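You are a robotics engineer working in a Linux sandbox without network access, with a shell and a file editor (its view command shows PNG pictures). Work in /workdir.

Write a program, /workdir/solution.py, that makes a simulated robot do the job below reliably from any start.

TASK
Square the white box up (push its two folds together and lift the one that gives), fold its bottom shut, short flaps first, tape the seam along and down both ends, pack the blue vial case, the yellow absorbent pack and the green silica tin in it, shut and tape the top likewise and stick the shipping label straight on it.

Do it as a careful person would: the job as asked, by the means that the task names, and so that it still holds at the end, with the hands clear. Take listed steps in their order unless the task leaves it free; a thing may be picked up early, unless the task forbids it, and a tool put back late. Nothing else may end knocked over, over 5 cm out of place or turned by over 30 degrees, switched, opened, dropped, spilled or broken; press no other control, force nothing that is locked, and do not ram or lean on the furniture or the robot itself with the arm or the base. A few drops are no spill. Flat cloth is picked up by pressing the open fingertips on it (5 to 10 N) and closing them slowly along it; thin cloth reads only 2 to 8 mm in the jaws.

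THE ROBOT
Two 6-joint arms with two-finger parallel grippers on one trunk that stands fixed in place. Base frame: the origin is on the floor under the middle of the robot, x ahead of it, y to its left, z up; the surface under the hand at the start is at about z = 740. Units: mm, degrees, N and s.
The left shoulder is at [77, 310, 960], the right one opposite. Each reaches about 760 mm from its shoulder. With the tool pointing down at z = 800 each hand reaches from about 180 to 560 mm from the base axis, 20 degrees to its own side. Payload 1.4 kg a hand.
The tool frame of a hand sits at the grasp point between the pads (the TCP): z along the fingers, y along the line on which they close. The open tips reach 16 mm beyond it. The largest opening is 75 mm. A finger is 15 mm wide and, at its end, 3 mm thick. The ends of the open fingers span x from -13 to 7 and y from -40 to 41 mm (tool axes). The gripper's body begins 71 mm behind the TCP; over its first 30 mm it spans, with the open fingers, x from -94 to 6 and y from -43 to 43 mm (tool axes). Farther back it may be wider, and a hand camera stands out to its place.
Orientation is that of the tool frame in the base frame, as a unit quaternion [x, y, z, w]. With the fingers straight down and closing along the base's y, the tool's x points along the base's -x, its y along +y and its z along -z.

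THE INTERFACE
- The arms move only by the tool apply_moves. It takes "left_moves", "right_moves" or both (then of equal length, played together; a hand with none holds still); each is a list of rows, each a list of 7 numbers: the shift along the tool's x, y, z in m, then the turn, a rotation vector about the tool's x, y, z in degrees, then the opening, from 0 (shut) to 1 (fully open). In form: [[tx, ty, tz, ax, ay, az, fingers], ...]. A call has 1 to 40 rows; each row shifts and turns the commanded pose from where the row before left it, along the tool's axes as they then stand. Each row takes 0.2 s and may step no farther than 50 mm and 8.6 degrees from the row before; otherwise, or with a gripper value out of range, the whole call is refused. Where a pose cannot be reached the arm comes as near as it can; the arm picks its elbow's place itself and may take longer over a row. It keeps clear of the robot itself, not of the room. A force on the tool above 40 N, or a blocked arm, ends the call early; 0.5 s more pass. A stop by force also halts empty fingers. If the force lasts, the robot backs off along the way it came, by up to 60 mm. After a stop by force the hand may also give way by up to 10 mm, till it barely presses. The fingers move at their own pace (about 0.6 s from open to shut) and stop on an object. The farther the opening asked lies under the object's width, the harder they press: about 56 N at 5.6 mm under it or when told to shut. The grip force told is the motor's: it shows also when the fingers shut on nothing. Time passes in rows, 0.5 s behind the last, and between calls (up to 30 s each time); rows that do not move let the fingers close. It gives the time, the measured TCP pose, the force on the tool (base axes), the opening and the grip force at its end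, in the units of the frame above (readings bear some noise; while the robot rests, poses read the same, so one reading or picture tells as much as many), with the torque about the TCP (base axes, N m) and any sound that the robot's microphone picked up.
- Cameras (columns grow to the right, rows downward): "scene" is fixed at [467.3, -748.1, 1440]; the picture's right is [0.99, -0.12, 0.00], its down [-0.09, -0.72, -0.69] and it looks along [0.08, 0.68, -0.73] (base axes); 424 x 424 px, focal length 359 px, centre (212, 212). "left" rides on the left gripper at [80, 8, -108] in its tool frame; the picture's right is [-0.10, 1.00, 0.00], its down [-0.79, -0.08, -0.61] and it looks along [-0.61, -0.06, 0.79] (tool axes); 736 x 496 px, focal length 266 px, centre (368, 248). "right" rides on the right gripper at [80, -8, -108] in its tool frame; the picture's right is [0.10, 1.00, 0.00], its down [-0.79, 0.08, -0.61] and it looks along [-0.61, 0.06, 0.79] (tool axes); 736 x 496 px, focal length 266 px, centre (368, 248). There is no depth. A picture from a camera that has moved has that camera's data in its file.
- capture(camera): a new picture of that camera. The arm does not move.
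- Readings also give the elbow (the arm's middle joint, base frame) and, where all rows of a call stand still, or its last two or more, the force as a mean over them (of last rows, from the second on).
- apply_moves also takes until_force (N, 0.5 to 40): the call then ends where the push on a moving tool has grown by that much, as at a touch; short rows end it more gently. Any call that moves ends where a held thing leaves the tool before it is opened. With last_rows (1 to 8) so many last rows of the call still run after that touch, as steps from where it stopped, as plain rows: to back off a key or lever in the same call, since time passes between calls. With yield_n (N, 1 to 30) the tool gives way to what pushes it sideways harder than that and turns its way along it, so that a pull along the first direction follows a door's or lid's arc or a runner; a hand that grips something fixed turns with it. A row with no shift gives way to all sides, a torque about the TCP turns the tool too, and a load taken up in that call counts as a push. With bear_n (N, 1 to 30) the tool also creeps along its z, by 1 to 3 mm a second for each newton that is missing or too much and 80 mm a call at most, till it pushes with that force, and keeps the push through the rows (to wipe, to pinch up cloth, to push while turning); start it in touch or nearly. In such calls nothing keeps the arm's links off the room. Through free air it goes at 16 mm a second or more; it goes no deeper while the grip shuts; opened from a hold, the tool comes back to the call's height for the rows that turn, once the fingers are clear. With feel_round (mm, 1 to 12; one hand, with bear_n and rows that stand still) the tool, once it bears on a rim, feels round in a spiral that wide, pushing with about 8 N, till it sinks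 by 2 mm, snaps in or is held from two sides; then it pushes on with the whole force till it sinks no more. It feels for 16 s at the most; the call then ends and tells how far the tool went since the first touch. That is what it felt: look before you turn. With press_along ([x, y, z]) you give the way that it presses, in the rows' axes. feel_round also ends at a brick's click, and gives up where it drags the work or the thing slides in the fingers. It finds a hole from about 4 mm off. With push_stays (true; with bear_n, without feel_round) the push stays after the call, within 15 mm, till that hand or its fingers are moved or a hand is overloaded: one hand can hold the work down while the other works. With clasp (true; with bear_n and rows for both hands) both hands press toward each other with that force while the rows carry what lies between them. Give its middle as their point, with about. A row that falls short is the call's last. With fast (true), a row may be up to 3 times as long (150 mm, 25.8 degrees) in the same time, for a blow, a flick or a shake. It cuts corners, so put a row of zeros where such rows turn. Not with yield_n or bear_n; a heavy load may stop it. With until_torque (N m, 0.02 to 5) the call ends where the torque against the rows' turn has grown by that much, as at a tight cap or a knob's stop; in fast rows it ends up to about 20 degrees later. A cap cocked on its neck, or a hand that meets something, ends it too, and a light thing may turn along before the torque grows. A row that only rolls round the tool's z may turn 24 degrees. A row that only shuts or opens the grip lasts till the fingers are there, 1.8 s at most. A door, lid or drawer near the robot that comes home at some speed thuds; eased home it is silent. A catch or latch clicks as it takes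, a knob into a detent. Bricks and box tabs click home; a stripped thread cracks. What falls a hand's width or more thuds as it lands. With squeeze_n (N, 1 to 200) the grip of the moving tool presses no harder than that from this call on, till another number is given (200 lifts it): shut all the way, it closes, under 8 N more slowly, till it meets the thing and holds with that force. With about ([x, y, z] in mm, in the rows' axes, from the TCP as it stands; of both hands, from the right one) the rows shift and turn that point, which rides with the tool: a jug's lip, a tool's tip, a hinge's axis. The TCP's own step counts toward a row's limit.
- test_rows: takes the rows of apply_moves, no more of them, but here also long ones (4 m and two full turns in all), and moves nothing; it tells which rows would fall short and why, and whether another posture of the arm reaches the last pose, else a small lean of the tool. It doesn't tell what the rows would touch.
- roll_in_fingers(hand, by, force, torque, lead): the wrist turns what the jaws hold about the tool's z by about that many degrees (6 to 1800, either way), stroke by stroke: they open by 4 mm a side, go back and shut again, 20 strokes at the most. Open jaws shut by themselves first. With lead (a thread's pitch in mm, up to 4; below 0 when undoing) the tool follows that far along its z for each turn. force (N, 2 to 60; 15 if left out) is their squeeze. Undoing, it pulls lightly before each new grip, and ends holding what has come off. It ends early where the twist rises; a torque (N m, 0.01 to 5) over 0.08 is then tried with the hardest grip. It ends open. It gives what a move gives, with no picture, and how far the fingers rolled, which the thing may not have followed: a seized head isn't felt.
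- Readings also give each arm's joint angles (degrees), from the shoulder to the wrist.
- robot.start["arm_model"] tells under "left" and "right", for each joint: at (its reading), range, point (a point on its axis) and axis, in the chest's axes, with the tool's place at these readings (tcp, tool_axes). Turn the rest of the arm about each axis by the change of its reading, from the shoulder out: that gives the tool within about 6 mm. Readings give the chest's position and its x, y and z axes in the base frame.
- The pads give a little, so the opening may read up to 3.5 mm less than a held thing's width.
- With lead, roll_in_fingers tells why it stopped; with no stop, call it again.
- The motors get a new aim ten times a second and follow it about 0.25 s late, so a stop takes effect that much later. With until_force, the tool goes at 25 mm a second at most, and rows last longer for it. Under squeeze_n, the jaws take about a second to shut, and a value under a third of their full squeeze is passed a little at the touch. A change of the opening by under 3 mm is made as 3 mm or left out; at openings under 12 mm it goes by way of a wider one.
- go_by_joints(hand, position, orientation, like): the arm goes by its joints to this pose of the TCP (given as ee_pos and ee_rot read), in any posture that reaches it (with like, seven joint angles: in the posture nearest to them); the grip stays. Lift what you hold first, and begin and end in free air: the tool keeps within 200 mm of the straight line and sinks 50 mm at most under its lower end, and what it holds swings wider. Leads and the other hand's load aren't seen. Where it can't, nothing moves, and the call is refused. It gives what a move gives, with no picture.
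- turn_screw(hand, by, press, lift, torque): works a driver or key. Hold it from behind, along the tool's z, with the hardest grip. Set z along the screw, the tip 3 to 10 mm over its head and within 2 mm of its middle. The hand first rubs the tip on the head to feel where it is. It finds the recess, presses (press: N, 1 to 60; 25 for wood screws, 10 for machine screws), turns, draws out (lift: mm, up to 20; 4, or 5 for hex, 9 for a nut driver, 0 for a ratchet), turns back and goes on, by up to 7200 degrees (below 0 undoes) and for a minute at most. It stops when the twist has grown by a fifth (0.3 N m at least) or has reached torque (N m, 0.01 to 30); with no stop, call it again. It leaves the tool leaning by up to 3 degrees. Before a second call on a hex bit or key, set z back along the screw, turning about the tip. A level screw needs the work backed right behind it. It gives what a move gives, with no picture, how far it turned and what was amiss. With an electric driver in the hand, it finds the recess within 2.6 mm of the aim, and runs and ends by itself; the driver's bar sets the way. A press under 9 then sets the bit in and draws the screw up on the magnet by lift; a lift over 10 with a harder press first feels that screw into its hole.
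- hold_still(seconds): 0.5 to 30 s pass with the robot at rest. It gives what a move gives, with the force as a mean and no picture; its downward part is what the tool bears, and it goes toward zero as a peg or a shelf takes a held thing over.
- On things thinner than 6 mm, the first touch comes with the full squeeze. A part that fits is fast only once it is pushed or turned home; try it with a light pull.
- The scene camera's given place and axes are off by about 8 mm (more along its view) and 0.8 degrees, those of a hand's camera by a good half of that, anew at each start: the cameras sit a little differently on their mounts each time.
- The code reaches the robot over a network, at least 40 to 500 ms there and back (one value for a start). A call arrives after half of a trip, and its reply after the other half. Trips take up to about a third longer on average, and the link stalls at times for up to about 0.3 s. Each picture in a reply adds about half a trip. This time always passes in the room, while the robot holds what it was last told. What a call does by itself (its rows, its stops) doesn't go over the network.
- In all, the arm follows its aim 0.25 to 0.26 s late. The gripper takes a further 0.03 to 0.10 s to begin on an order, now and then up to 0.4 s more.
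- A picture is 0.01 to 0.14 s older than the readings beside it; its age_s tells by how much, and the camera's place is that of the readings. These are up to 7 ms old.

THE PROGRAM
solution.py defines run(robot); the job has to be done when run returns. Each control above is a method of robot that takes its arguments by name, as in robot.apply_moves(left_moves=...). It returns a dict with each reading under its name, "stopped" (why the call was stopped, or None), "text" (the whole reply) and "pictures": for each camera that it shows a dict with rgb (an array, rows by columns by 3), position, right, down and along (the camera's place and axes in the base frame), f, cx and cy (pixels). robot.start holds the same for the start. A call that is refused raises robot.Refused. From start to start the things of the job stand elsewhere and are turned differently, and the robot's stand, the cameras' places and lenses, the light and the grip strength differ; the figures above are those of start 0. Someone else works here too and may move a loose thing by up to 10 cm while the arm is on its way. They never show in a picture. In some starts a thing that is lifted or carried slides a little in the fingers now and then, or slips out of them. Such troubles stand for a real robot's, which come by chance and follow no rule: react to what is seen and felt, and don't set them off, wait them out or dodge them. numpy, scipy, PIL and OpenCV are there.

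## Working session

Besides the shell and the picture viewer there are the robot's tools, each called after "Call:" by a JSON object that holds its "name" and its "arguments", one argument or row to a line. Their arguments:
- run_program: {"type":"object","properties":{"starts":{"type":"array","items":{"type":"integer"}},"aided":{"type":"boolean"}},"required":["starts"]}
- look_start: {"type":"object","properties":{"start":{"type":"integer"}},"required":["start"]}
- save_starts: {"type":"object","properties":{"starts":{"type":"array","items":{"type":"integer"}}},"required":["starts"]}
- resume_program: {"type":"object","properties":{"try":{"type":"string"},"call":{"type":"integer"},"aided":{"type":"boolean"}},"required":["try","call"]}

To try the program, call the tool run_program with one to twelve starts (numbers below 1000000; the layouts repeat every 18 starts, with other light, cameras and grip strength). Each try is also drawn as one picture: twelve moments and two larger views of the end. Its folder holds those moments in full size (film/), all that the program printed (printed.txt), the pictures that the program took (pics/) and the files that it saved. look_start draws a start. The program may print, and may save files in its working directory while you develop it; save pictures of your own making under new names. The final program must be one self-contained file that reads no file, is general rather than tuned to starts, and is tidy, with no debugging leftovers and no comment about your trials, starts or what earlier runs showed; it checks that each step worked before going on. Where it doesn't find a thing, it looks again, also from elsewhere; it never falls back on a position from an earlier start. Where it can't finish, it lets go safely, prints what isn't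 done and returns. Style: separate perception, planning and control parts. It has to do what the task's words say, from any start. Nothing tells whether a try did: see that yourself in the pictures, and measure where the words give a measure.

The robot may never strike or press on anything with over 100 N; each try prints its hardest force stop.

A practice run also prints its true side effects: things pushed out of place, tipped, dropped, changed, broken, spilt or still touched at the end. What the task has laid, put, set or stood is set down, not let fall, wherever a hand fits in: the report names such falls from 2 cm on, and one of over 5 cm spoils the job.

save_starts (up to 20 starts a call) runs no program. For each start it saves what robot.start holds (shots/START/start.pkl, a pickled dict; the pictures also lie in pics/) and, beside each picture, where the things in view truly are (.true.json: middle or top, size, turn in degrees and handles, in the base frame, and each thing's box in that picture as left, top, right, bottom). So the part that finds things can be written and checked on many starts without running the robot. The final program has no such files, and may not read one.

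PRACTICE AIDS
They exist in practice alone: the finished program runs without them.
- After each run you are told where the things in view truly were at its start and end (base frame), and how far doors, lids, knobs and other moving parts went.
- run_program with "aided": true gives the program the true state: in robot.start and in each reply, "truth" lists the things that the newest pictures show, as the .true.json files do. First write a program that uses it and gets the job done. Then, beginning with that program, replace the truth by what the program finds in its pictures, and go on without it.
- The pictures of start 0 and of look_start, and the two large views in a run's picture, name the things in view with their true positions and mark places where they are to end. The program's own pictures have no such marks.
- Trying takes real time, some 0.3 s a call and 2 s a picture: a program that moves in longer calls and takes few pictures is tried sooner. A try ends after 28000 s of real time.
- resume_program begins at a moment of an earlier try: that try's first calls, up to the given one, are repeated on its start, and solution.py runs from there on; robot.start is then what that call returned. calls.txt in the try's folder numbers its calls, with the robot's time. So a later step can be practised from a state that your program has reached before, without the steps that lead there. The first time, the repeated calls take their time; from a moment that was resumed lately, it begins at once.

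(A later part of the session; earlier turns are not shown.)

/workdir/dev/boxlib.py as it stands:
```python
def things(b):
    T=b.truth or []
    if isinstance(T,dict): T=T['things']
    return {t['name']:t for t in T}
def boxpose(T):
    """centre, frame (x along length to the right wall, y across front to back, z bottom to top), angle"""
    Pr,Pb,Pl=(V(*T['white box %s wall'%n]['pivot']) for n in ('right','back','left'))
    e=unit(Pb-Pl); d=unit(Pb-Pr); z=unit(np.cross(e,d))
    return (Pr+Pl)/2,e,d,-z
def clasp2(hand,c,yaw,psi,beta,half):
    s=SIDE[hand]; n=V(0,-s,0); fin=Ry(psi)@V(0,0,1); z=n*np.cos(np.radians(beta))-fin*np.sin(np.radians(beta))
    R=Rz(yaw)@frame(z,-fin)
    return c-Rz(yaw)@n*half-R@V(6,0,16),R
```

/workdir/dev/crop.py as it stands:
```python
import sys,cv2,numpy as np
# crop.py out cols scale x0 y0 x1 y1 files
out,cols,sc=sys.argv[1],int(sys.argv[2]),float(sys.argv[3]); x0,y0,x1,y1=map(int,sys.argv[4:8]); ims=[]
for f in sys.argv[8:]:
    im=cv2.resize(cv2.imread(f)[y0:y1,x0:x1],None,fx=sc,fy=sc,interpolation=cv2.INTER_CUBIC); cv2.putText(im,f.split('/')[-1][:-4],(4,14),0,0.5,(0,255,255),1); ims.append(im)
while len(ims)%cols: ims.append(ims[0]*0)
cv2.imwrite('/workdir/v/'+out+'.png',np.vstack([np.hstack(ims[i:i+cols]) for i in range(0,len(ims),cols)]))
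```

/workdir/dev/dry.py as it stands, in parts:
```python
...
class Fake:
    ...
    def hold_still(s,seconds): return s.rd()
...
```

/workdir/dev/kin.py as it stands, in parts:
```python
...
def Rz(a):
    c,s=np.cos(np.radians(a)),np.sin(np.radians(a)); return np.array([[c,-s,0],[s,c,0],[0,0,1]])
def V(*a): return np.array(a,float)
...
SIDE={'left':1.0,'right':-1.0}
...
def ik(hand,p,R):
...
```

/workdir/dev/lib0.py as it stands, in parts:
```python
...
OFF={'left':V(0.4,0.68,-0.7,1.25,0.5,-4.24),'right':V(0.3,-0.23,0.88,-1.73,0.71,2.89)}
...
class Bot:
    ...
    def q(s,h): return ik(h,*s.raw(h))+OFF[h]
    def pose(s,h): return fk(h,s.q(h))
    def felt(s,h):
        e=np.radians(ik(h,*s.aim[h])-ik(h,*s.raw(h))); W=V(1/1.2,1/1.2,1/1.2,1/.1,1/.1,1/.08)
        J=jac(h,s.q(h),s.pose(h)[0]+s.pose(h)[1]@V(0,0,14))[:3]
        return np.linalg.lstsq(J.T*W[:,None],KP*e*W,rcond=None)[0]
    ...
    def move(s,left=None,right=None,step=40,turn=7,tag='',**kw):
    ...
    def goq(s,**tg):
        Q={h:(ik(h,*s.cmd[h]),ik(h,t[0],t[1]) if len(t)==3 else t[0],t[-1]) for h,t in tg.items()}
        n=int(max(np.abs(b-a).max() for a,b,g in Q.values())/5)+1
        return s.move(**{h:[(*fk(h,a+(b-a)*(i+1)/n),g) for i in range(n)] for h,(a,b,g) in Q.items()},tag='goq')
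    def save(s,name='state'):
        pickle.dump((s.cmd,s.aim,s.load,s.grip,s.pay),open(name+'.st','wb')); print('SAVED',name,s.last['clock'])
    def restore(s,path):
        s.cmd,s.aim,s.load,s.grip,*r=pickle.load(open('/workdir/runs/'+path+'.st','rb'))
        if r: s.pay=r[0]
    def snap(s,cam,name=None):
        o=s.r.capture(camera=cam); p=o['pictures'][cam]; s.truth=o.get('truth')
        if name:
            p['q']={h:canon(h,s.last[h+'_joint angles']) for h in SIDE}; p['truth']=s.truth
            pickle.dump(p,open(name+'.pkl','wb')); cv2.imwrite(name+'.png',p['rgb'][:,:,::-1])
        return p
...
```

Call:
{"name": "resume_program", "arguments": {
  "try": "runs/027_start4",
  "call": 47,
  "aided": true
}}

```text
start 4: the program ran to its end; ended at 99 s after 15 calls; force stops 0; side effects: parcel back top is still touched; picture: runs/029_start4/film.png
truly, at the start (base frame, mm): white box middle [495.0, -25.0, 742.0], turned -90.0 degrees; blue vial case middle [490.0, 277.0, 759.0], turned 91.0 degrees; white box inside top [450.0, -25.0, 818.0], turned -90.0 degrees; yellow absorbent pack middle [490.0, 149.0, 755.0], turned -100.0 degrees; green silica tin middle [400.0, -365.0, 758.0], turned -90.0 degrees; shipping label middle [615.0, 240.0, 815.0], turned -90.0 degrees; white box back bottom flap middle [406.0, -175.0, 751.0], turned to 0.0 degrees (shut 90.0, open 0.0); white box right bottom flap middle [410.0, -210.0, 744.0], turned to -0.0 degrees (shut 90.0, open 0.0); white box front bottom flap middle [406.0, -25.0, 742.0], turned to 0.0 degrees (shut 90.0, open 0.0); white box left bottom flap middle [410.0, 10.0, 748.0], turned to 0.0 degrees (shut 90.0, open 0.0); white box back wall middle [495.0, -175.0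, 751.0], turned to 178.0 degrees (shut 90.0, open 0.0); white box left wall middle [495.0, 10.0, 748.0], turned to 2.0 degrees (shut 90.0, open 0.0); white box right wall middle [495.0, -210.0, 744.0], turned to 2.0 degrees (shut 90.0, open 0.0); label feeder middle [641.0, 240.0, 777.0], turned -90.0 degrees; white box left top flap middle [580.0, 10.0, 748.0], turned to 0.0 degrees (shut 90.0, open 0.0); white box back top flap middle [584.0, -175.0, 751.0], turned to 0.0 degrees (shut 90.0, open 0.0)
truly, at the end (base frame, mm): white box middle [412.0, 34.0, 742.0], turned -92.0 degrees; blue vial case middle [490.0, 277.0, 759.0], turned 91.0 degrees; white box inside top [368.0, 36.0, 819.0], turned -92.0 degrees; yellow absorbent pack middle [493.0, 188.0, 755.0], turned -93.0 degrees; green silica tin middle [400.0, -365.0, 758.0], turned -90.0 degrees; shipping label middle [615.0, 240.0, 815.0], turned -90.0 degrees; white box back wall middle [408.0, -66.0, 857.0], turned to 132.1 degrees (shut 90.0, open 0.0); white box right wall middle [406.0, -127.0, 798.0], turned to 47.9 degrees (shut 90.0, open 0.0); white box left wall middle [415.0, 95.0, 801.0], turned to 47.9 degrees (shut 90.0, open 0.0); white box right top flap middle [491.0, -130.0, 798.0], turned to -0.0 degrees (shut 90.0, open 0.0); white box back top flap middle [497.0, -70.0, 856.0], turned to 1.7 degrees (shut 90.0, open 0.0); white box left top flap middle [499.0, 92.0, 800.0], turned to 0.4 degrees (shut 90.0, open 0.0); white box left bottom flap middle [330.0, 99.0, 801.0], turned to -0.0 degrees (shut 90.0, open 0.0); white box right bottom flap middle [321.0, -124.0, 798.0], turned to 0.0 degrees (shut 90.0, open 0.0); white box back bottom flap middle [320.0, -63.0, 857.0],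 turned to 0.1 degrees (shut 90.0, open 0.0); white box front top flap middle [501.0, 31.0, 743.0], turned to 1.3 degrees (shut 90.0, open 0.0)
truly, parts that move: white box back bottom flap turns from 90 (shut) to 0 (open) degrees: 0 at the start, 0 to 0.1 on the way, 0.1 at the end; white box right bottom flap turns from 90 (shut) to 0 (open) degrees: -0 at the start, -0 to -0 on the way, 0 at the end; white box front bottom flap turns from 90 (shut) to 0 (open) degrees: 0 at the start, 0 to 0.1 on the way, 0.1 at the end; white box left bottom flap turns from 90 (shut) to 0 (open) degrees: 0 at the start, 0 to 0 on the way, -0 at the end; white box back wall turns from 90 (shut) to 0 (open) degrees: 178 at the start, 89.4 to 178 on the way, 132.1 at the end; white box left wall turns from 90 (shut) to 0 (open) degrees: 2 at the start, 2 to 90.6 on the way, 47.9 at the end; white box right wall turns from 90 (shut) to 0 (open) degrees: 2 at the start, 2 to 90.6 on the way, 47.9 at the end; white box left top flap turns from 90 (shut) to 0 (open) degrees: 0 at the start, 0 to 0.4 on the way, 0.4 at the end
line 22  N=4 {'l-feeder': (1, 3, 3)}
line 23  N=7 {'l-feeder': (1, 3, 0)}
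line 24  N=5 {'l-feeder': (1, 3, 0)}
 t=84.1 | l p=[519.5 95.2 838.4] dp=[4.3 1.8 0.3] push=[-5.1 -11.  0.7] w=59.5 | r p=[508.1 -147.4 841. ] dp=[5.4 -1.2 2.9] push=[-7.3 8.4 1.6] w=60.3
   [1] box [529, -27, 742] yaw -93 tilt 0; bw=89[529, -25, 895] lw=91 rw=91
 t=87.3 | l p=[427.9 119.4 919.8] dp=[4.  4.4 -5.3] push=[-4.6 -11.7  2. ] w=59.5 | r p=[428.7 -126.1 925.5] dp=[4.7 -1.2 0.4] push=[-9.9 5.3 3.4] w=60.5
   [2] box [441, -3, 823] yaw -90 tilt 2; bw=90[444, -1, 976] lw=90 rw=90
 t=92.0 | l p=[442.  97.5 945. ] dp=[1.8 -17.5 13.9] push=[-0.9 0.6 0.4] w=59.7 | r p=[444.2 -106.2 947.7] dp=[4. 18.7 16.7] push=[0.2 0.9 -0.8] w=60.5
   [3] box [414, 16, 742] yaw -94 tilt 0; bw=101[412, -13, 893] lw=79 rw=79
SAVED air 92.0
 t=95.0 | l p=[441.9 89.9 911.5] dp=[1.7 -25.1 36.4] push=[-0.6 -0.5 -9.6] w=59.1 | r p=[445.3 -103.1 910.9] dp=[5.1 21.9 35.8] push=[-1.3  7.1 -10.5] w=59.9
   [4] box [414, 16, 742] yaw -94 tilt 1; btf=2 bw=105[414, -22, 891] lw=75 rw=75
 t=96.9 | l p=[442.9 93.2 910.2] dp=[2.8 -21.8 35.1] push=[-1.7 10.4 -13. ] w=59.1 | r p=[445.9 -106.8 908.9] dp=[5.7 18.2 33.9] push=[-1.9 -3.7 -13.8] w=59.9
   [5] box [414, 16, 743] yaw -94 tilt 1; btf=3 bw=105[414, -22, 891] lw=75 rw=75
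 t=98.9 | l p=[439.6 140.1 878.3] dp=[-0.5 -1.9 1.3] push=[0.6 1.8 -0.3] w=59.7 | r p=[442.4 -147.2 882.2] dp=[2.2 4.8 5.1] push=[0.2 -1.8 -1.5] w=60.5
   [6] box [412, 34, 742] yaw -92 tilt 0; btf=2 bw=132[408, -66, 857] ftf=1 lw=48 rw=48
SAVED state 98.9
```

```bash
cd /workdir/dev; python3 crop.py a 3 1.5 40 20 340 330 $(./last)/s0[1-6].png; tail -2 $(./last)/calls.txt
```

```text
61 98.9 s apply_moves
62 99.0 s capture
```

View /workdir/v/a.png

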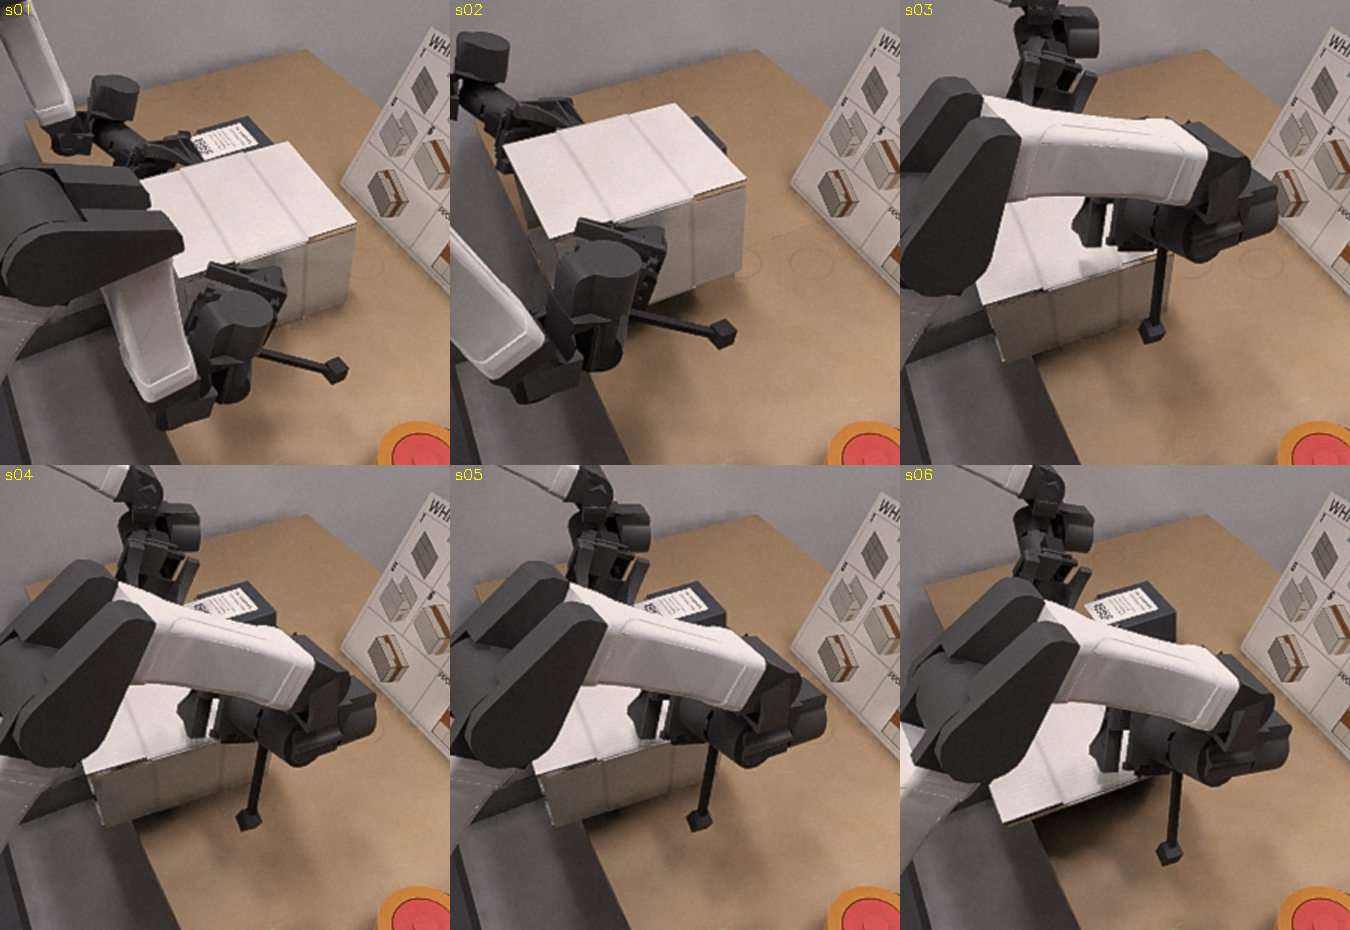

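```bash
cd /workdir/dev; ls $(./last)/film; python3 -c "
import cv2;print(cv2.imread('/workdir/runs/029_start4/film/05_89s.png').shape if 0 else [cv2.imread(f).shape for f in __import__('glob').glob('/workdir/runs/029_start4/film/*')][:1])"; cat $(./last)/calls.txt | tail -16
```

```text
00_71s.png
01_71s.png
02_79s.png
03_84s.png
04_84s.png
05_87s.png
06_87s.png
07_92s.png
08_95s.png
09_97s.png
10_99s.png
11_99s.png
[(400, 640, 3)]
47 71.2 s capture
48 78.7 s apply_moves
49 80.2 s apply_moves
50 82.3 s apply_moves
51 84.1 s apply_moves
52 84.3 s capture
53 87.3 s apply_moves
54 87.5 s capture
55 92.0 s apply_moves
56 92.1 s capture
57 95.0 s apply_moves
58 95.1 s capture
59 96.9 s apply_moves
60 97.1 s capture
61 98.9 s apply_moves
62 99.0 s capture
```

View /workdir/runs/029_start4/film.png

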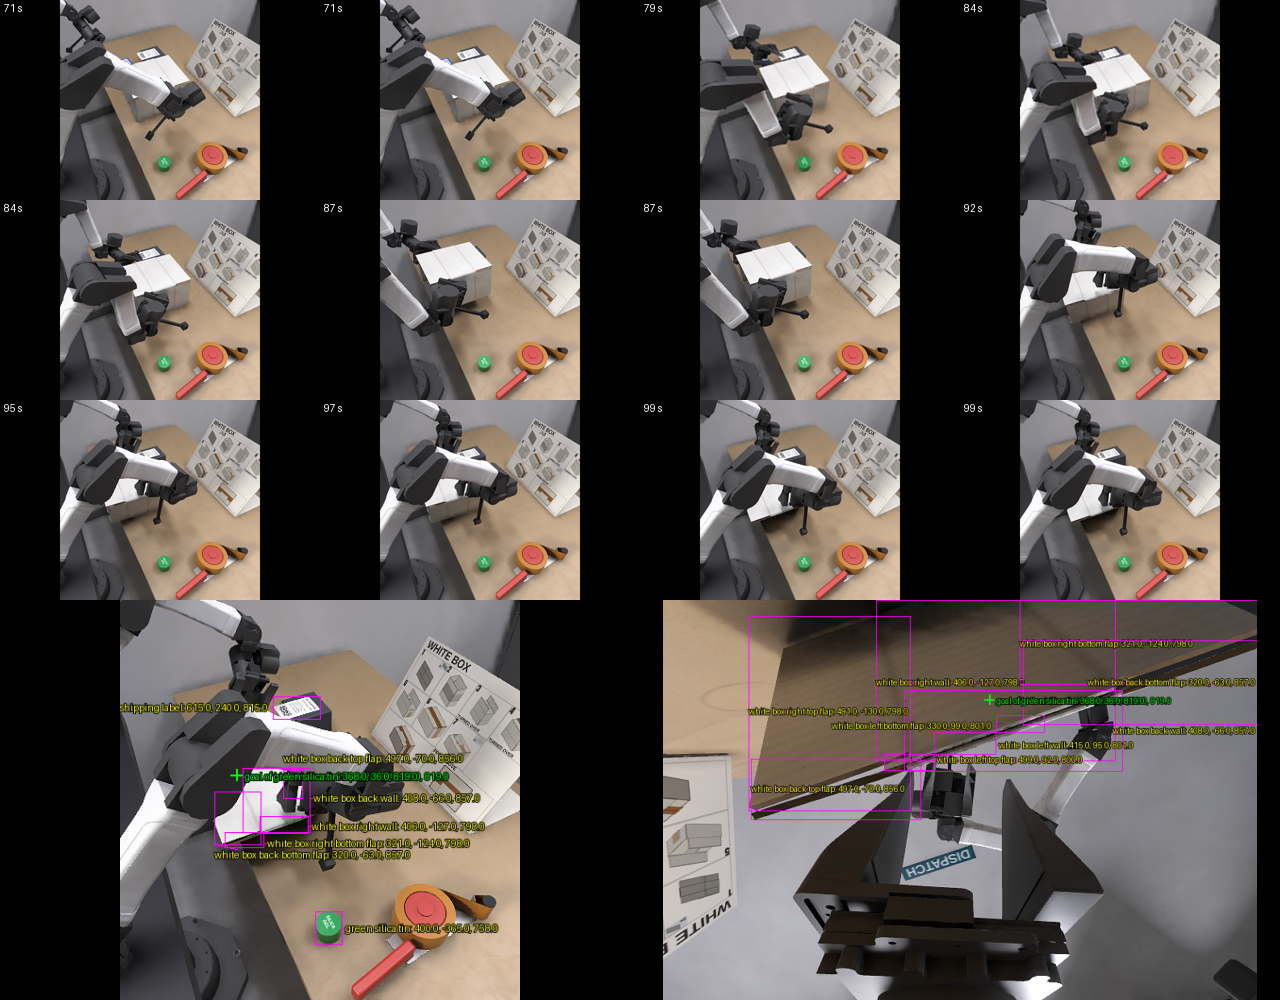

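```bash
cd /workdir/dev; cat >> boxlib.py <<'E'
def tips_in_box(b):
    T=things(b)
    try: c,e,d,z=boxpose(T)
    except KeyError: return 'no box'
    M=np.column_stack([e,np.cross(z,e),z]); o=f'box c={c} e={e*100} z={z*100} '
    for h in SIDE:
        p,R=b.pose(h); w=b.last[h+'_grip_width']/2+1.5
        o+=f" {h[0]}: {(p+R@V(6,w,16)-c)@M} {(p+R@V(6,-w,16)-c)@M} F={b.felt(h)}"
    return o.replace('  ',' ').replace('[ ','[')
E
cat > e4.py <<'E'
def run(robot):
    b=Bot(robot); b.restore('027_start4/state'); b.verbose=False
    c=V(520,-27,818); yaw=-3; beta=25; g=0.8
    def both(c,yaw,psi,half,F=0,g=g):
        return {h:(*clasp2(h,c,yaw,psi,beta,half),g,Rz(yaw)@V(0,-SIDE[h]*F,0)) for h in SIDE}
    def seq(L): return {h:[l[h] for l in L] for h in SIDE}
    def lk(): b.snap('scene','s%02d'%b.n); b.n+=1; print(tips_in_box(b))
    cc=c+V(0,0,15)
    b.goq(**{h:w[:3] for h,w in both(cc+V(0,0,30),yaw,-65,150).items()})
    b.move(**both(cc,yaw,-65,135),step=10)
    b.move(**both(cc,yaw,-65,108),step=4)
    b.move(**both(cc,yaw,-65,108,14),step=4); lk()
    b.move(**both(V(435,-5,920),0,-65,108,14),step=12); lk()
    for a in range(-65,25,15):
        b.move(**seq([both(V(435,-5,920),0,psi,108,14) for psi in range(a+3,a+16,3)])); lk()
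    b.save('air')
E
./mk boxlib.py e4.py; python3 dry.py 027_start4/s03
```

```text
dry okline 32  N=4 {'l-feeder': (1, 3, 3)}
line 33  N=7 {'l-feeder': (1, 3, 0)}
line 34  N=5 {'l-feeder': (1, 3, 0)}
```

Call:
{"name": "resume_program", "arguments": {
  "try": "runs/027_start4",
  "call": 47,
  "aided": true
}}

```text
start 4: the program ran to its end; ended at 99 s after 19 calls; force stops 0; side effects: none; picture: runs/030_start4/film.png
truly, at the start (base frame, mm): white box middle [495.0, -25.0, 742.0], turned -90.0 degrees; blue vial case middle [490.0, 277.0, 759.0], turned 91.0 degrees; white box inside top [450.0, -25.0, 818.0], turned -90.0 degrees; yellow absorbent pack middle [490.0, 149.0, 755.0], turned -100.0 degrees; green silica tin middle [400.0, -365.0, 758.0], turned -90.0 degrees; shipping label middle [615.0, 240.0, 815.0], turned -90.0 degrees; white box back bottom flap middle [406.0, -175.0, 751.0], turned to 0.0 degrees (shut 90.0, open 0.0); white box right bottom flap middle [410.0, -210.0, 744.0], turned to -0.0 degrees (shut 90.0, open 0.0); white box front bottom flap middle [406.0, -25.0, 742.0], turned to 0.0 degrees (shut 90.0, open 0.0); white box left bottom flap middle [410.0, 10.0, 748.0], turned to 0.0 degrees (shut 90.0, open 0.0); white box back wall middle [495.0, -175.0, 751.0], turned to 178.0 degrees (shut 90.0, open 0.0); white box left wall middle [495.0, 10.0, 748.0], turned to 2.0 degrees (shut 90.0, open 0.0); white box right wall middle [495.0, -210.0, 744.0], turned to 2.0 degrees (shut 90.0, open 0.0); label feeder middle [641.0, 240.0, 777.0], turned -90.0 degrees; white box left top flap middle [580.0, 10.0, 748.0], turned to 0.0 degrees (shut 90.0, open 0.0); white box back top flap middle [584.0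, -175.0, 751.0], turned to 0.0 degrees (shut 90.0, open 0.0)
truly, at the end (base frame, mm): white box middle [414.0, 28.0, 742.0], turned -95.0 degrees; blue vial case middle [490.0, 280.0, 759.0], turned 90.0 degrees; white box inside top [370.0, 32.0, 818.0], turned -95.0 degrees; yellow absorbent pack middle [468.0, 192.0, 755.0], turned -93.0 degrees; green silica tin middle [400.0, -365.0, 758.0], turned -90.0 degrees; shipping label middle [615.0, 240.0, 815.0], turned -90.0 degrees; white box back wall middle [411.0, -10.0, 890.0], turned to 105.1 degrees (shut 90.0, open 0.0); white box back top flap middle [500.0, -18.0, 890.0], turned to 0.3 degrees (shut 90.0, open 0.0); white box left wall middle [422.0, 120.0, 817.0], turned to 74.9 degrees (shut 90.0, open 0.0); white box right wall middle [403.0, -102.0, 816.0], turned to 74.9 degrees (shut 90.0, open 0.0); white box right top flap middle [488.0, -109.0, 815.0], turned to -0.0 degrees (shut 90.0, open 0.0); white box left top flap middle [506.0, 113.0, 817.0], turned to 0.4 degrees (shut 90.0, open 0.0); white box back bottom flap middle [322.0, -3.0, 890.0], turned to 0.1 degrees (shut 90.0, open 0.0); white box left bottom flap middle [337.0, 127.0, 817.0], turned to 0.0 degrees (shut 90.0, open 0.0); white box right bottom flap middle [319.0, -95.0, 816.0], turned to 1.3 degrees (shut 90.0, open 0.0); white box front top flap middle [503.0, 21.0, 742.0], turned to 0.3 degrees (shut 90.0, open 0.0)
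truly, parts that move: white box back bottom flap turns from 90 (shut) to 0 (open) degrees: 0 at the start, 0 to 0.1 on the way, 0.1 at the end; white box right bottom flap turns from 90 (shut) to 0 (open) degrees: -0 at the start, -0 to 1.3 on the way, 1.3 at the end; white box front bottom flap turns from 90 (shut) to 0 (open) degrees: 0 at the start, 0 to 0.6 on the way, 0.6 at the end; white box left bottom flap turns from 90 (shut) to 0 (open) degrees: 0 at the start, 0 to 0 on the way, 0 at the end; white box back wall turns from 90 (shut) to 0 (open) degrees: 178 at the start, 89.2 to 178 on the way, 105.1 at the end; white box left wall turns from 90 (shut) to 0 (open) degrees: 2 at the start, 2 to 90.8 on the way, 74.9 at the end; white box right wall turns from 90 (shut) to 0 (open) degrees: 2 at the start, 2 to 90.8 on the way, 74.9 at the end; white box left top flap turns from 90 (shut) to 0 (open) degrees: 0 at the start, 0 to 0.5 on the way, 0.4 at the end
line 32  N=4 {'l-feeder': (1, 3, 3)}
line 33  N=7 {'l-feeder': (1, 3, 0)}
line 34  N=5 {'l-feeder': (1, 3, 0)}
box c=[528.5 -25.5 819. ] e=[-5.9 -99.8  0. ] z=[99.8 -5.9 0.1] l: [-109.1 -43.3  8.4] [-108.6  13.8 -16.9] F=[-4.9 -11.7  0.1] r: [110.5 12. -15.8] [110.8 -45.9 10. ] F=[-6.  9.5 1.1]
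box c=[442. -3. 900.] e=[ 0. -100.   1.8] z=[100.  -0.  -2.7] l: [-109.2 -45.8  9.4] [-110.3  11.4 -15.7] F=[-5.7 -9.8 2.7] r: [112.  10.8 -14.4] [113.2 -47.6 10.5] F=[-8.9 6.5 3.8]
box c=[430.5  0. 882.5] e=[11.4 -95.1 28.7] z=[99.1  8.8 -10.1] l: [-78.2 -84.2 25.6] [-97. -36.4 -10.7] F=[-4.9 -5.8 5.8] r: [110.8 14. -18.6] [130. -36.7 14.5] F=[-10.6  2.3  3.8]
box c=[412.5  9. 816. ] e=[-8.2 -99.7 -0.5] z=[99.7 -8.2 -0.1] l: [-78.7 -135.1  29.8] [-76. -98.5 -21.1] F=[-1.3 1.1 -0.3] r: [104.2 -101.4  -3.7] [98.4 -138.8  47.3] F=[-3.1 -3.  1.3]
box c=[412.5  9. 816. ] e=[-8.2 -99.7 -0.5] z=[99.7 -8.2 -0.1] l: [-78.1 -130.  37.4] [-75.3 -108.  -21.2] F=[-1.5 2.5 0.8] r: [103.4 -111.3  -5.6] [96.5 -133.8  53.4] F=[-1.6 -1.9 0.2]
box c=[412.5  9. 816. ] e=[-8.2 -99.7 -0.5] z=[99.7 -8.2 -0.1] l: [-78.6 -122.2  41.9] [-76. -116.3 -20.5] F=[-0.5 1.3 0.7] r: [103.4 -119.7  -4.2] [96.1 -126.2  58.5] F=[-1.6 -1.2 0.1]
box c=[412.5  9. 816. ] e=[-8.2 -99.7 -0.5] z=[99.7 -8.2 -0.1] l: [-78.5 -114.5  45.7] [-76.2 -124.7 -16.1] F=[-0.8 1.4 0.4] r: [103.2 -128.  -0.5] [96.1 -117.3  61.7] F=[-1. -0.2 -0.2]
box c=[412.5  9. 816. ] e=[-8.2 -99.7 -0.5] z=[99.7 -8.2 -0.1] l: [-78.3 -105.  46.1] [-76.5 -131.6 -10.6] F=[0.8 1.1 0.6] r: [102.7 -135.8  5.3] [95.8 -109.4  62.6] F=[-0.3 0.6 -0.7]
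SAVED air 99.1
```

```bash
cd /workdir/dev; python3 - <<'E'
s=open('e4.py').read()
s=s.replace("""    for a in range(-65,25,15):
        b.move(**seq([both(V(435,-5,920),0,psi,108,14) for psi in range(a+3,a+16,3)])); lk()""","""    for i in range(2): b.last=robot.hold_still(seconds=3); lk()
    for a in range(-62,-47,3):
        b.move(**both(V(435,-5,920),0,a,108,14)); lk(); print([b.q(h)-ik(h,*b.aim[h])-OFF[h] for h in SIDE])""")
open('e4.py','w').write(s)
E
./mk boxlib.py e4.py; python3 dry.py 027_start4/s03 2>&1 | tail -1
```

```text
dry ok
```

Call:
{"name": "resume_program", "arguments": {
  "try": "runs/027_start4",
  "call": 47,
  "aided": true
}}

```text
start 4: the program ran to its end; ended at 101 s after 21 calls; force stops 0; side effects: parcel right is still touched; parcel left is still touched; picture: runs/031_start4/film.png
truly, at the start (base frame, mm): white box middle [495.0, -25.0, 742.0], turned -90.0 degrees; blue vial case middle [490.0, 277.0, 759.0], turned 91.0 degrees; white box inside top [450.0, -25.0, 818.0], turned -90.0 degrees; yellow absorbent pack middle [490.0, 149.0, 755.0], turned -100.0 degrees; green silica tin middle [400.0, -365.0, 758.0], turned -90.0 degrees; shipping label middle [615.0, 240.0, 815.0], turned -90.0 degrees; white box back bottom flap middle [406.0, -175.0, 751.0], turned to 0.0 degrees (shut 90.0, open 0.0); white box right bottom flap middle [410.0, -210.0, 744.0], turned to -0.0 degrees (shut 90.0, open 0.0); white box front bottom flap middle [406.0, -25.0, 742.0], turned to 0.0 degrees (shut 90.0, open 0.0); white box left bottom flap middle [410.0, 10.0, 748.0], turned to 0.0 degrees (shut 90.0, open 0.0); white box back wall middle [495.0, -175.0, 751.0], turned to 178.0 degrees (shut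 90.0, open 0.0); white box left wall middle [495.0, 10.0, 748.0], turned to 2.0 degrees (shut 90.0, open 0.0); white box right wall middle [495.0, -210.0, 744.0], turned to 2.0 degrees (shut 90.0, open 0.0); label feeder middle [641.0, 240.0, 777.0], turned -90.0 degrees; white box left top flap middle [580.0, 10.0, 748.0], turned to 0.0 degrees (shut 90.0, open 0.0); white box back top flap middle [584.0, -175.0, 751.0], turned to 0.0 degrees (shut 90.0, open 0.0)
truly, at the end (base frame, mm): white box middle [412.0, -1.0, 802.0], turned -83.0 degrees; blue vial case middle [490.0, 277.0, 759.0], turned 91.0 degrees; white box inside top [384.0, 23.0, 883.0], turned -83.0 degrees; yellow absorbent pack middle [488.0, 159.0, 755.0], turned -95.0 degrees; green silica tin middle [400.0, -365.0, 758.0], turned -90.0 degrees; shipping label middle [615.0, 240.0, 815.0], turned -90.0 degrees; white box right wall middle [441.0, -109.0, 911.0], turned to 68.8 degrees (shut 90.0, open 0.0); white box left wall middle [417.0, 103.0, 843.0], turned to 68.8 degrees (shut 90.0, open 0.0); white box right bottom flap middle [358.0, -112.0, 930.0], turned to -0.0 degrees (shut 90.0, open 0.0); white box left bottom flap middle [335.0, 100.0, 862.0], turned to 0.0 degrees (shut 90.0, open 0.0); white box right top flap middle [524.0, -105.0, 892.0], turned to -0.0 degrees (shut 90.0, open 0.0); white box back wall middle [446.0, -5.0, 952.0], turned to 111.2 degrees (shut 90.0, open 0.0); white box left top flap middle [500.0, 106.0, 824.0], turned to 0.2 degrees (shut 90.0, open 0.0); white box back bottom flap middle [360.0, -8.0, 972.0], turned to 0.0 degrees (shut 90.0, open 0.0); white box back top flap middle [533.0, -2.0, 932.0], turned to 0.0 degrees (shut 90.0, open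 0.0); white box front bottom flap middle [325.0, -4.0, 822.0], turned to 0.0 degrees (shut 90.0, open 0.0)
truly, parts that move: white box back bottom flap turns from 90 (shut) to 0 (open) degrees: 0 at the start, 0 to 0 on the way, 0 at the end; white box right bottom flap turns from 90 (shut) to 0 (open) degrees: -0 at the start, -0 to -0 on the way, -0 at the end; white box front bottom flap turns from 90 (shut) to 0 (open) degrees: 0 at the start, 0 to 0 on the way, 0 at the end; white box left bottom flap turns from 90 (shut) to 0 (open) degrees: 0 at the start, 0 to 0 on the way, 0 at the end; white box back wall turns from 90 (shut) to 0 (open) degrees: 178 at the start, 89.4 to 178 on the way, 111.2 at the end; white box left wall turns from 90 (shut) to 0 (open) degrees: 2 at the start, 2 to 90.7 on the way, 68.8 at the end; white box right wall turns from 90 (shut) to 0 (open) degrees: 2 at the start, 2 to 90.6 on the way, 68.8 at the end; white box left top flap turns from 90 (shut) to 0 (open) degrees: 0 at the start, 0 to 0.2 on the way, 0.2 at the end
line 32  N=4 {'l-feeder': (1, 3, 3)}
line 33  N=7 {'l-feeder': (1, 3, 0)}
line 34  N=5 {'l-feeder': (1, 3, 0)}
box c=[529. -25.5 819. ] e=[-5.5 -99.8 -0.5] z=[99.9 -5.5 0.1] l: [-109.1 -42.7  8.2] [-108.4  14.4 -17.1] F=[-4.9 -11.7  0. ] r: [110.6 11.5 -15.9] [110.7 -46.3 10. ] F=[-7.8 7.5 2.3]
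box c=[442.  -2.5 900. ] e=[ 0.5 -100.   1.8] z=[99.9 0.4 -3.3] l: [-108.8 -45.4  9.9] [-109.9  11.9 -15.1] F=[-5.9 -9.2 3. ] r: [112.5 10.7 -14.8] [113.7 -47.9  9.6] F=[-8.6 6.8 3.9]
box c=[442. -3. 900.] e=[ 0.5 -100.   1.8] z=[99.9 0.4 -3.3] l: [-109.1 -45.6  9.7] [-110.3  11.7 -15.3] F=[-5.6 -9.6 2.9] r: [112.  10.8 -14.9] [113.2 -47.8  9.6] F=[-8.6 7.  3.9]
box c=[442. -3. 900.] e=[ 0.5 -100.   1.8] z=[99.9 0.4 -3.3] l: [-109.1 -45.6  9.6] [-110.3  11.7 -15.4] F=[-5.4 -9.9 2.8] r: [112.  10.9 -14.9] [113.2 -47.7  9.6] F=[-8.7 6.8 3.9]
box c=[440.5 -3.5 898.5] e=[ 0.9 -100.   0.9] z=[99.6 0.8 -8.7] l: [-109.7 -45.4  10. ] [-110.4  11.9 -15.1] F=[-6.3 -9.1 3.7] r: [112.5 10. -14.8] [113.4 -48.6  9.6] F=[-8.  8.1 3.6]
[array([ 0.8,  0.4,  0.1,  1.3, -8.2,  0.1]), array([-0.7,  0. , -0. ,  0.7,  8.8, -0.2])]
box c=[440.  -3.5 898. ] e=[ 0.9 -100.   0.9] z=[99.1  0.8 -13.4] l: [-110.  -45.9  10. ] [-110.8  11.4 -15. ] F=[-6.8 -8.8 3.8] r: [112.5  9.4 -14.6] [113.2 -49.2  9.8] F=[-9.6 5.8 5.3]
[array([ 0.8,  0.5,  0.2,  1. , -8.4,  0.2]), array([-0.6,  0. , -0.2,  1.1,  8.8, -0.6])]
box c=[439.  -3.5 898. ] e=[ 0.5 -100.   0.5] z=[98.4  0.4 -18.1] l: [-110.5 -46.1  9.7] [-110.9  11.1 -15.5] F=[-5.2 -10.7  3.6] r: [112.6  9.1 -14. ] [113.2 -49.5 10.4] F=[-9.8 6.  4.4]
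[array([ 0.8,  0.2,  0.2,  1.5, -8.5,  0.4]), array([-0.6,  0.4,  0.2, -0.2,  8.9, -0.2])]
box c=[438.  -3.5 897.5] e=[ 0. -100.   0.9] z=[97.1 -0.2 -24.1] l: [-110.6 -46.2  9.5] [-111.  11.1 -15.4] F=[-6.9 -8.  5.4] r: [112.5  8.7 -14.1] [113.2 -50.1 10. ] F=[-7.6 7.7 4.1]
[array([ 0.9,  0.4, -0.1,  1.8, -8.5,  0.3]), array([-0.7,  0.2, -0. ,  0.3,  8.5, -0.1])]
box c=[430.  -2.5 877. ] e=[10. -94.6 30.8] z=[97.4  2.9 -22.6] l: [-77.6 -89.8  7.8] [-96.8 -38.4 -23.4] F=[-1.5 -8.2 4.5] r: [110.2 11.9 -14.8] [130.2 -42.2 11.3] F=[-10.3  2.3  3. ]
[array([ 0.6,  0.3,  0.3,  3.1, -5.6, -0.2]), array([-0.6,  0.4, -0.3, -2.3,  7.2,  0.7])]
SAVED air 101.0
```

```bash
cd /workdir/dev; python3 - <<'E'
s=open('e4.py').read()
i=s.index("    for i in range(2)")
s=s[:i]+"""    for p in ((445,-5,950),(480,-5,950),(450,-30,920),(480,0,920),(435,-5,930)):
        b.move(**both(V(*p),0,-65,108,14),step=12); lk()
    for a in range(-60,-34,5):
        b.move(**both(V(435,-5,930),0,a,108,14)); lk()
    b.save('air')
"""
open('e4.py','w').write(s)
E
./mk boxlib.py e4.py; python3 dry.py 027_start4/s03 2>&1 | tail -1
```

```text
dry ok
```

Call:
{"name": "resume_program", "arguments": {
  "try": "runs/027_start4",
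  "call": 47,
  "aided": true
}}

```text
start 4: the program ran to its end; ended at 104 s after 29 calls; force stops 0; side effects: none; picture: runs/032_start4/film.png
truly, at the start (base frame, mm): white box middle [495.0, -25.0, 742.0], turned -90.0 degrees; blue vial case middle [490.0, 277.0, 759.0], turned 91.0 degrees; white box inside top [450.0, -25.0, 818.0], turned -90.0 degrees; yellow absorbent pack middle [490.0, 149.0, 755.0], turned -100.0 degrees; green silica tin middle [400.0, -365.0, 758.0], turned -90.0 degrees; shipping label middle [615.0, 240.0, 815.0], turned -90.0 degrees; white box back bottom flap middle [406.0, -175.0, 751.0], turned to 0.0 degrees (shut 90.0, open 0.0); white box right bottom flap middle [410.0, -210.0, 744.0], turned to -0.0 degrees (shut 90.0, open 0.0); white box front bottom flap middle [406.0, -25.0, 742.0], turned to 0.0 degrees (shut 90.0, open 0.0); white box left bottom flap middle [410.0, 10.0, 748.0], turned to 0.0 degrees (shut 90.0, open 0.0); white box back wall middle [495.0, -175.0, 751.0], turned to 178.0 degrees (shut 90.0, open 0.0); white box left wall middle [495.0, 10.0, 748.0], turned to 2.0 degrees (shut 90.0, open 0.0); white box right wall middle [495.0, -210.0, 744.0], turned to 2.0 degrees (shut 90.0, open 0.0); label feeder middle [641.0, 240.0, 777.0], turned -90.0 degrees; white box left top flap middle [580.0, 10.0, 748.0], turned to 0.0 degrees (shut 90.0, open 0.0); white box back top flap middle [584.0, -175.0, 751.0], turned to 0.0 degrees (shut 90.0, open 0.0)
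truly, at the end (base frame, mm): white box middle [403.0, 22.0, 742.0], turned -90.0 degrees; blue vial case middle [490.0, 277.0, 759.0], turned 91.0 degrees; white box inside top [359.0, 22.0, 818.0], turned -90.0 degrees; yellow absorbent pack middle [486.0, 185.0, 755.0], turned -91.0 degrees; green silica tin middle [400.0, -365.0, 758.0], turned -90.0 degrees; shipping label middle [615.0, 240.0, 815.0], turned -90.0 degrees; white box back wall middle [403.0, -13.0, 891.0], turned to 103.3 degrees (shut 90.0, open 0.0); white box left wall middle [403.0, 116.0, 817.0], turned to 76.7 degrees (shut 90.0, open 0.0); white box back top flap middle [492.0, -13.0, 891.0], turned to 0.1 degrees (shut 90.0, open 0.0); white box right wall middle [403.0, -107.0, 816.0], turned to 76.7 degrees (shut 90.0, open 0.0); white box back bottom flap middle [314.0, -13.0, 891.0], turned to 0.1 degrees (shut 90.0, open 0.0); white box left top flap middle [488.0, 116.0, 817.0], turned to 0.3 degrees (shut 90.0, open 0.0); white box right top flap middle [488.0, -107.0, 816.0], turned to -0.0 degrees (shut 90.0, open 0.0); white box left bottom flap middle [318.0, 116.0, 817.0], turned to -0.0 degrees (shut 90.0, open 0.0); white box right bottom flap middle [318.0, -107.0, 816.0], turned to -0.0 degrees (shut 90.0, open 0.0); white box front top flap middle [492.0, 22.0, 742.0], turned to 1.1 degrees (shut 90.0, open 0.0)
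truly, parts that move: white box back bottom flap turns from 90 (shut) to 0 (open) degrees: 0 at the start, 0 to 0.1 on the way, 0.1 at the end; white box right bottom flap turns from 90 (shut) to 0 (open) degrees: -0 at the start, -0 to -0 on the way, -0 at the end; white box front bottom flap turns from 90 (shut) to 0 (open) degrees: 0 at the start, 0 to 0 on the way, -0 at the end; white box left bottom flap turns from 90 (shut) to 0 (open) degrees: 0 at the start, 0 to 0 on the way, -0 at the end; white box back wall turns from 90 (shut) to 0 (open) degrees: 178 at the start, 89.1 to 178 on the way, 103.3 at the end; white box left wall turns from 90 (shut) to 0 (open) degrees: 2 at the start, 2 to 90.9 on the way, 76.7 at the end; white box right wall turns from 90 (shut) to 0 (open) degrees: 2 at the start, 2 to 90.9 on the way, 76.7 at the end; white box left top flap turns from 90 (shut) to 0 (open) degrees: 0 at the start, 0 to 0.3 on the way, 0.3 at the end
eder': (1, 3, 3)}
line 33  N=7 {'l-feeder': (1, 3, 0)}
line 34  N=5 {'l-feeder': (1, 3, 0)}
box c=[528. -25.5 819. ] e=[-5.4 -99.9 -0.5] z=[99.9 -5.4 0.1] l: [-109.1 -41.5  9.1] [-108.4  15.4 -16.7] F=[-5. -11.5  0.6] r: [110.7 11.3 -15.6] [110.8 -46.6 10.1] F=[-5.8 9.7 0.9]
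box c=[442.5 -3. 900.5] e=[-0.5 -100.   0.5] z=[100.  -0.5 -1.3] l: [-110.1 -44.3  9.7] [-110.  12.6 -16.2] F=[-6.5 -9.2 2.7] r: [112.4 10.6 -14.7] [112.6 -47.6 10.7] F=[-8.9 6.7 3.2]
box c=[452. -3. 928.] e=[ 0.5 -100.   0.9] z=[100.  0.4 -2. ] l: [-110.1 -45.3  10.3] [-110.7  11.6 -15.4] F=[-6.4 -9.7 2.6] r: [112.9  9.8 -14.6] [113.8 -48.5 10.6] F=[-10.4  5.7  3.4]
box c=[487.  -3. 930.5] e=[ 0.5 -100.   1.4] z=[100.  0.4 -2. ] l: [-110.6 -44.4  10. ] [-111.2  12.6 -15.7] F=[-3.7 -13.8  1.4] r: [111.8 11. -14.5] [113.1 -47.3 10.7] F=[-10.1  5.7  3.3]
box c=[457. -28.5 900.5] e=[ 1.8 -100.   0.5] z=[99.9 1.8 -2.7] l: [-108.6 -44.3  9.7] [-109.6  12.6 -16.2] F=[-3. -11.6  2.9] r: [112.9 11.1 -14. ] [113.9 -47.1 11.4] F=[-13.4  3.1  6.2]
box c=[487.  3. 901.] e=[-1.4 -100.   1.8] z=[100.  -1.4 -2. ] l: [-110.1 -44.2  9.4] [-110.4  12.8 -16.4] F=[-6.6 -11.5  2.7] r: [111.3 10.5 -14.7] [112.1 -47.9 10.3] F=[-6.7 7.7 2.1]
box c=[442.5 -2.5 909.5] e=[ 0. -100.   2.3] z=[100. -0. -2.] l: [-109.2 -44.6  9.5] [-110.5  12.3 -16.5] F=[-6.9 -9.1 3.4] r: [111.9 10.1 -14.7] [113.2 -48.2 10.3] F=[-9.3 4.6 3.7]
box c=[440.5 -3. 909.5] e=[ 0. -100.   2.3] z=[99.4 -0.3 -11.3] l: [-110.4 -45.3  10.6] [-111.4  11.7 -15. ] F=[-7.8 -8.4 4.6] r: [112.1  9.8 -14.4] [113.4 -48.7 10.3] F=[-6.9 8.2 3.7]
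box c=[440.  -2.5 908. ] e=[ 0. -100.   1.4] z=[98.2 -0.3 -18.7] l: [-109.9 -44.9  9.6] [-110.7  11.9 -16.4] F=[-8.2 -7.5 6.2] r: [112.9  8.8 -14.1] [113.7 -49.6 11. ] F=[-11.4  3.1  6.2]
box c=[429.5 -3.5 883. ] e=[8.2 -92.8 36.4] z=[97.2 -0.6 -23.3] l: [-71.2 -99.2  4.8] [-92.2 -47.9 -25.4] F=[-6. -2.8 7.1] r: [109.5 12. -13.9] [131.4 -41.7 11.9] F=[-8.  4.2 2.1]
box c=[424.  1.5 883. ] e=[15. -89.4 42.2] z=[98.1  8.2 -17.5] l: [-52.7 -97.9 17. ] [-78.4 -55.3 -21.5] F=[-3.2 0.3 6.5] r: [110.5 11.6 -20. ] [137. -36.1 12.6] F=[-8.2 0.5 1.1]
box c=[403.  4.5 816.5] e=[ 0. -100.  0.] z=[100. -0. -0.] l: [-79.6 -144.5  43.1] [-81.6 -104.  -4.7] F=[-2.1 3.3 2.2] r: [99.6 -107.6  -2.2] [98.1 -149.2  45.7] F=[-2.5 -2.9 1.2]
box c=[403.  4.5 816.5] e=[ 0. -100.  0.] z=[100. -0. -0.] l: [-78.8 -145.5  45.3] [-81. -109.2  -5.8] F=[-0.5 1.  0.8] r: [97.9 -112.3  -4.6] [96.2 -149.3  47. ] F=[-1.8 -2.9 0.7]
SAVED air 103.3
```

```bash
cd /workdir/dev; cat > t.py <<'E'
from kin import *
import pickle
exec(open('boxlib.py').read())
np.set_printoptions(precision=1,suppress=True,linewidth=200)
for i in range(2,9):
    p=pickle.load(open(f'/workdir/runs/031_start4/s{i:02d}.pkl','rb')); print(i,p['q']['left'],p['q']['right'])
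E
python3 t.py; python3 crop.py a 3 2 40 20 270 260 ../runs/031_start4/s0[678].png
```

```text
2 [-11.6  13.  153.  -58.4  52.4  86.3] [  9.3  12.6 151.6 -54.4 -55.  -86. ]
3 [-11.6  12.9 153.  -58.4  52.4  86.3] [  9.3  12.6 151.6 -54.4 -55.  -86. ]
4 [-11.6  11.1 151.9 -53.3  52.4  85.2] [  9.1  11.1 150.4 -49.3 -55.  -85.2]
5 [-11.5   9.6 150.5 -48.1  52.5  84.7] [  9.    9.6 148.8 -43.9 -55.1 -84.9]
6 [-11.4   8.2 148.9 -43.   52.8  83.9] [  8.9   8.7 147.4 -39.6 -55.4 -84. ]
7 [-11.2   7.4 147.  -37.7  53.1  83. ] [  8.7   7.7 145.4 -34.  -56.2 -83.3]
8 [-11.4   6.7 145.5 -31.8  56.4  81.7] [  8.7   7.2 143.3 -31.8 -57.8 -81.7]
```

View /workdir/v/a.png

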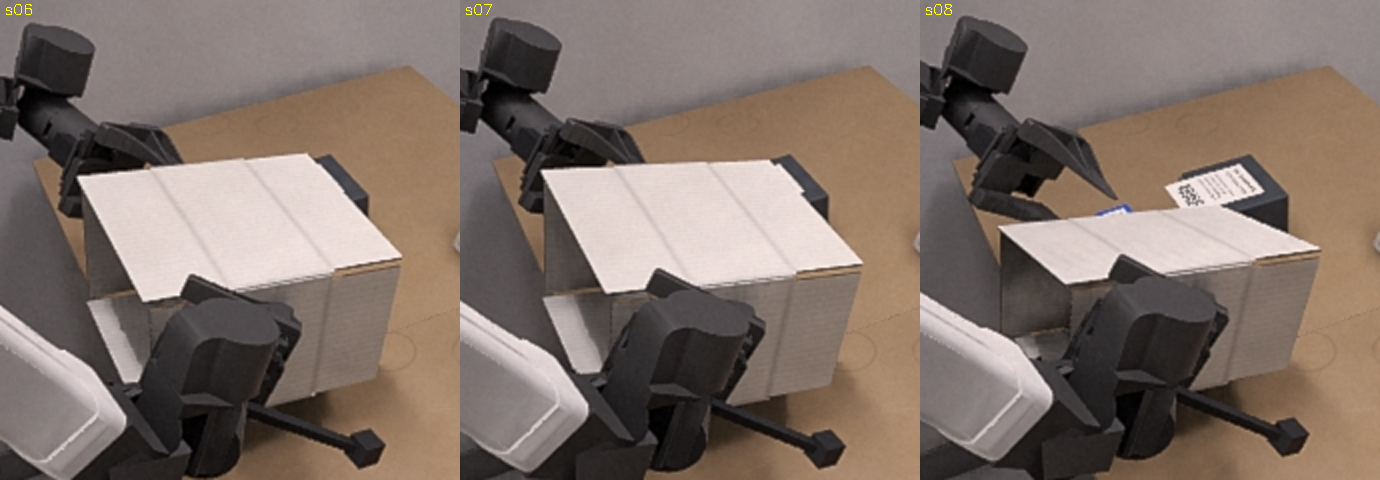

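```bash
cd /workdir/dev; cat > e4.py <<'E'
def run(robot):
    b=Bot(robot); b.restore('027_start4/state'); b.verbose=False
    c=V(520,-27,818); yaw=-3; beta=25; g=0.8; p0=-45
    def both(c,yaw,psi,half,F=0,g=g):
        return {h:(*clasp2(h,c,yaw,psi,beta,half),g,Rz(yaw)@V(0,-SIDE[h]*F,0)) for h in SIDE}
    def seq(L): return {h:[l[h] for l in L] for h in SIDE}
    def lk(): b.snap('scene','s%02d'%b.n); b.n+=1; print(tips_in_box(b).split('l:')[0], things(b).get('white box right wall',{}).get('now'))
    cc=c+V(0,0,15)
    b.goq(**{h:w[:3] for h,w in both(cc+V(0,0,30),yaw,p0,150).items()})
    b.move(**both(cc,yaw,p0,135),step=10)
    b.move(**both(cc,yaw,p0,108),step=4)
    b.move(**both(cc,yaw,p0,108,14),step=4); lk()
    b.move(**both(V(435,-5,920),0,p0,108,14),step=12); lk()
    for a in range(p0+6,25,8):
        b.move(**both(V(435,-5,920),0,a,108,14),turn=3); lk()
    b.save('air')
E
./mk boxlib.py e4.py; python3 dry.py 027_start4/s03 2>&1 | tail -1
```

```text
dry ok
```

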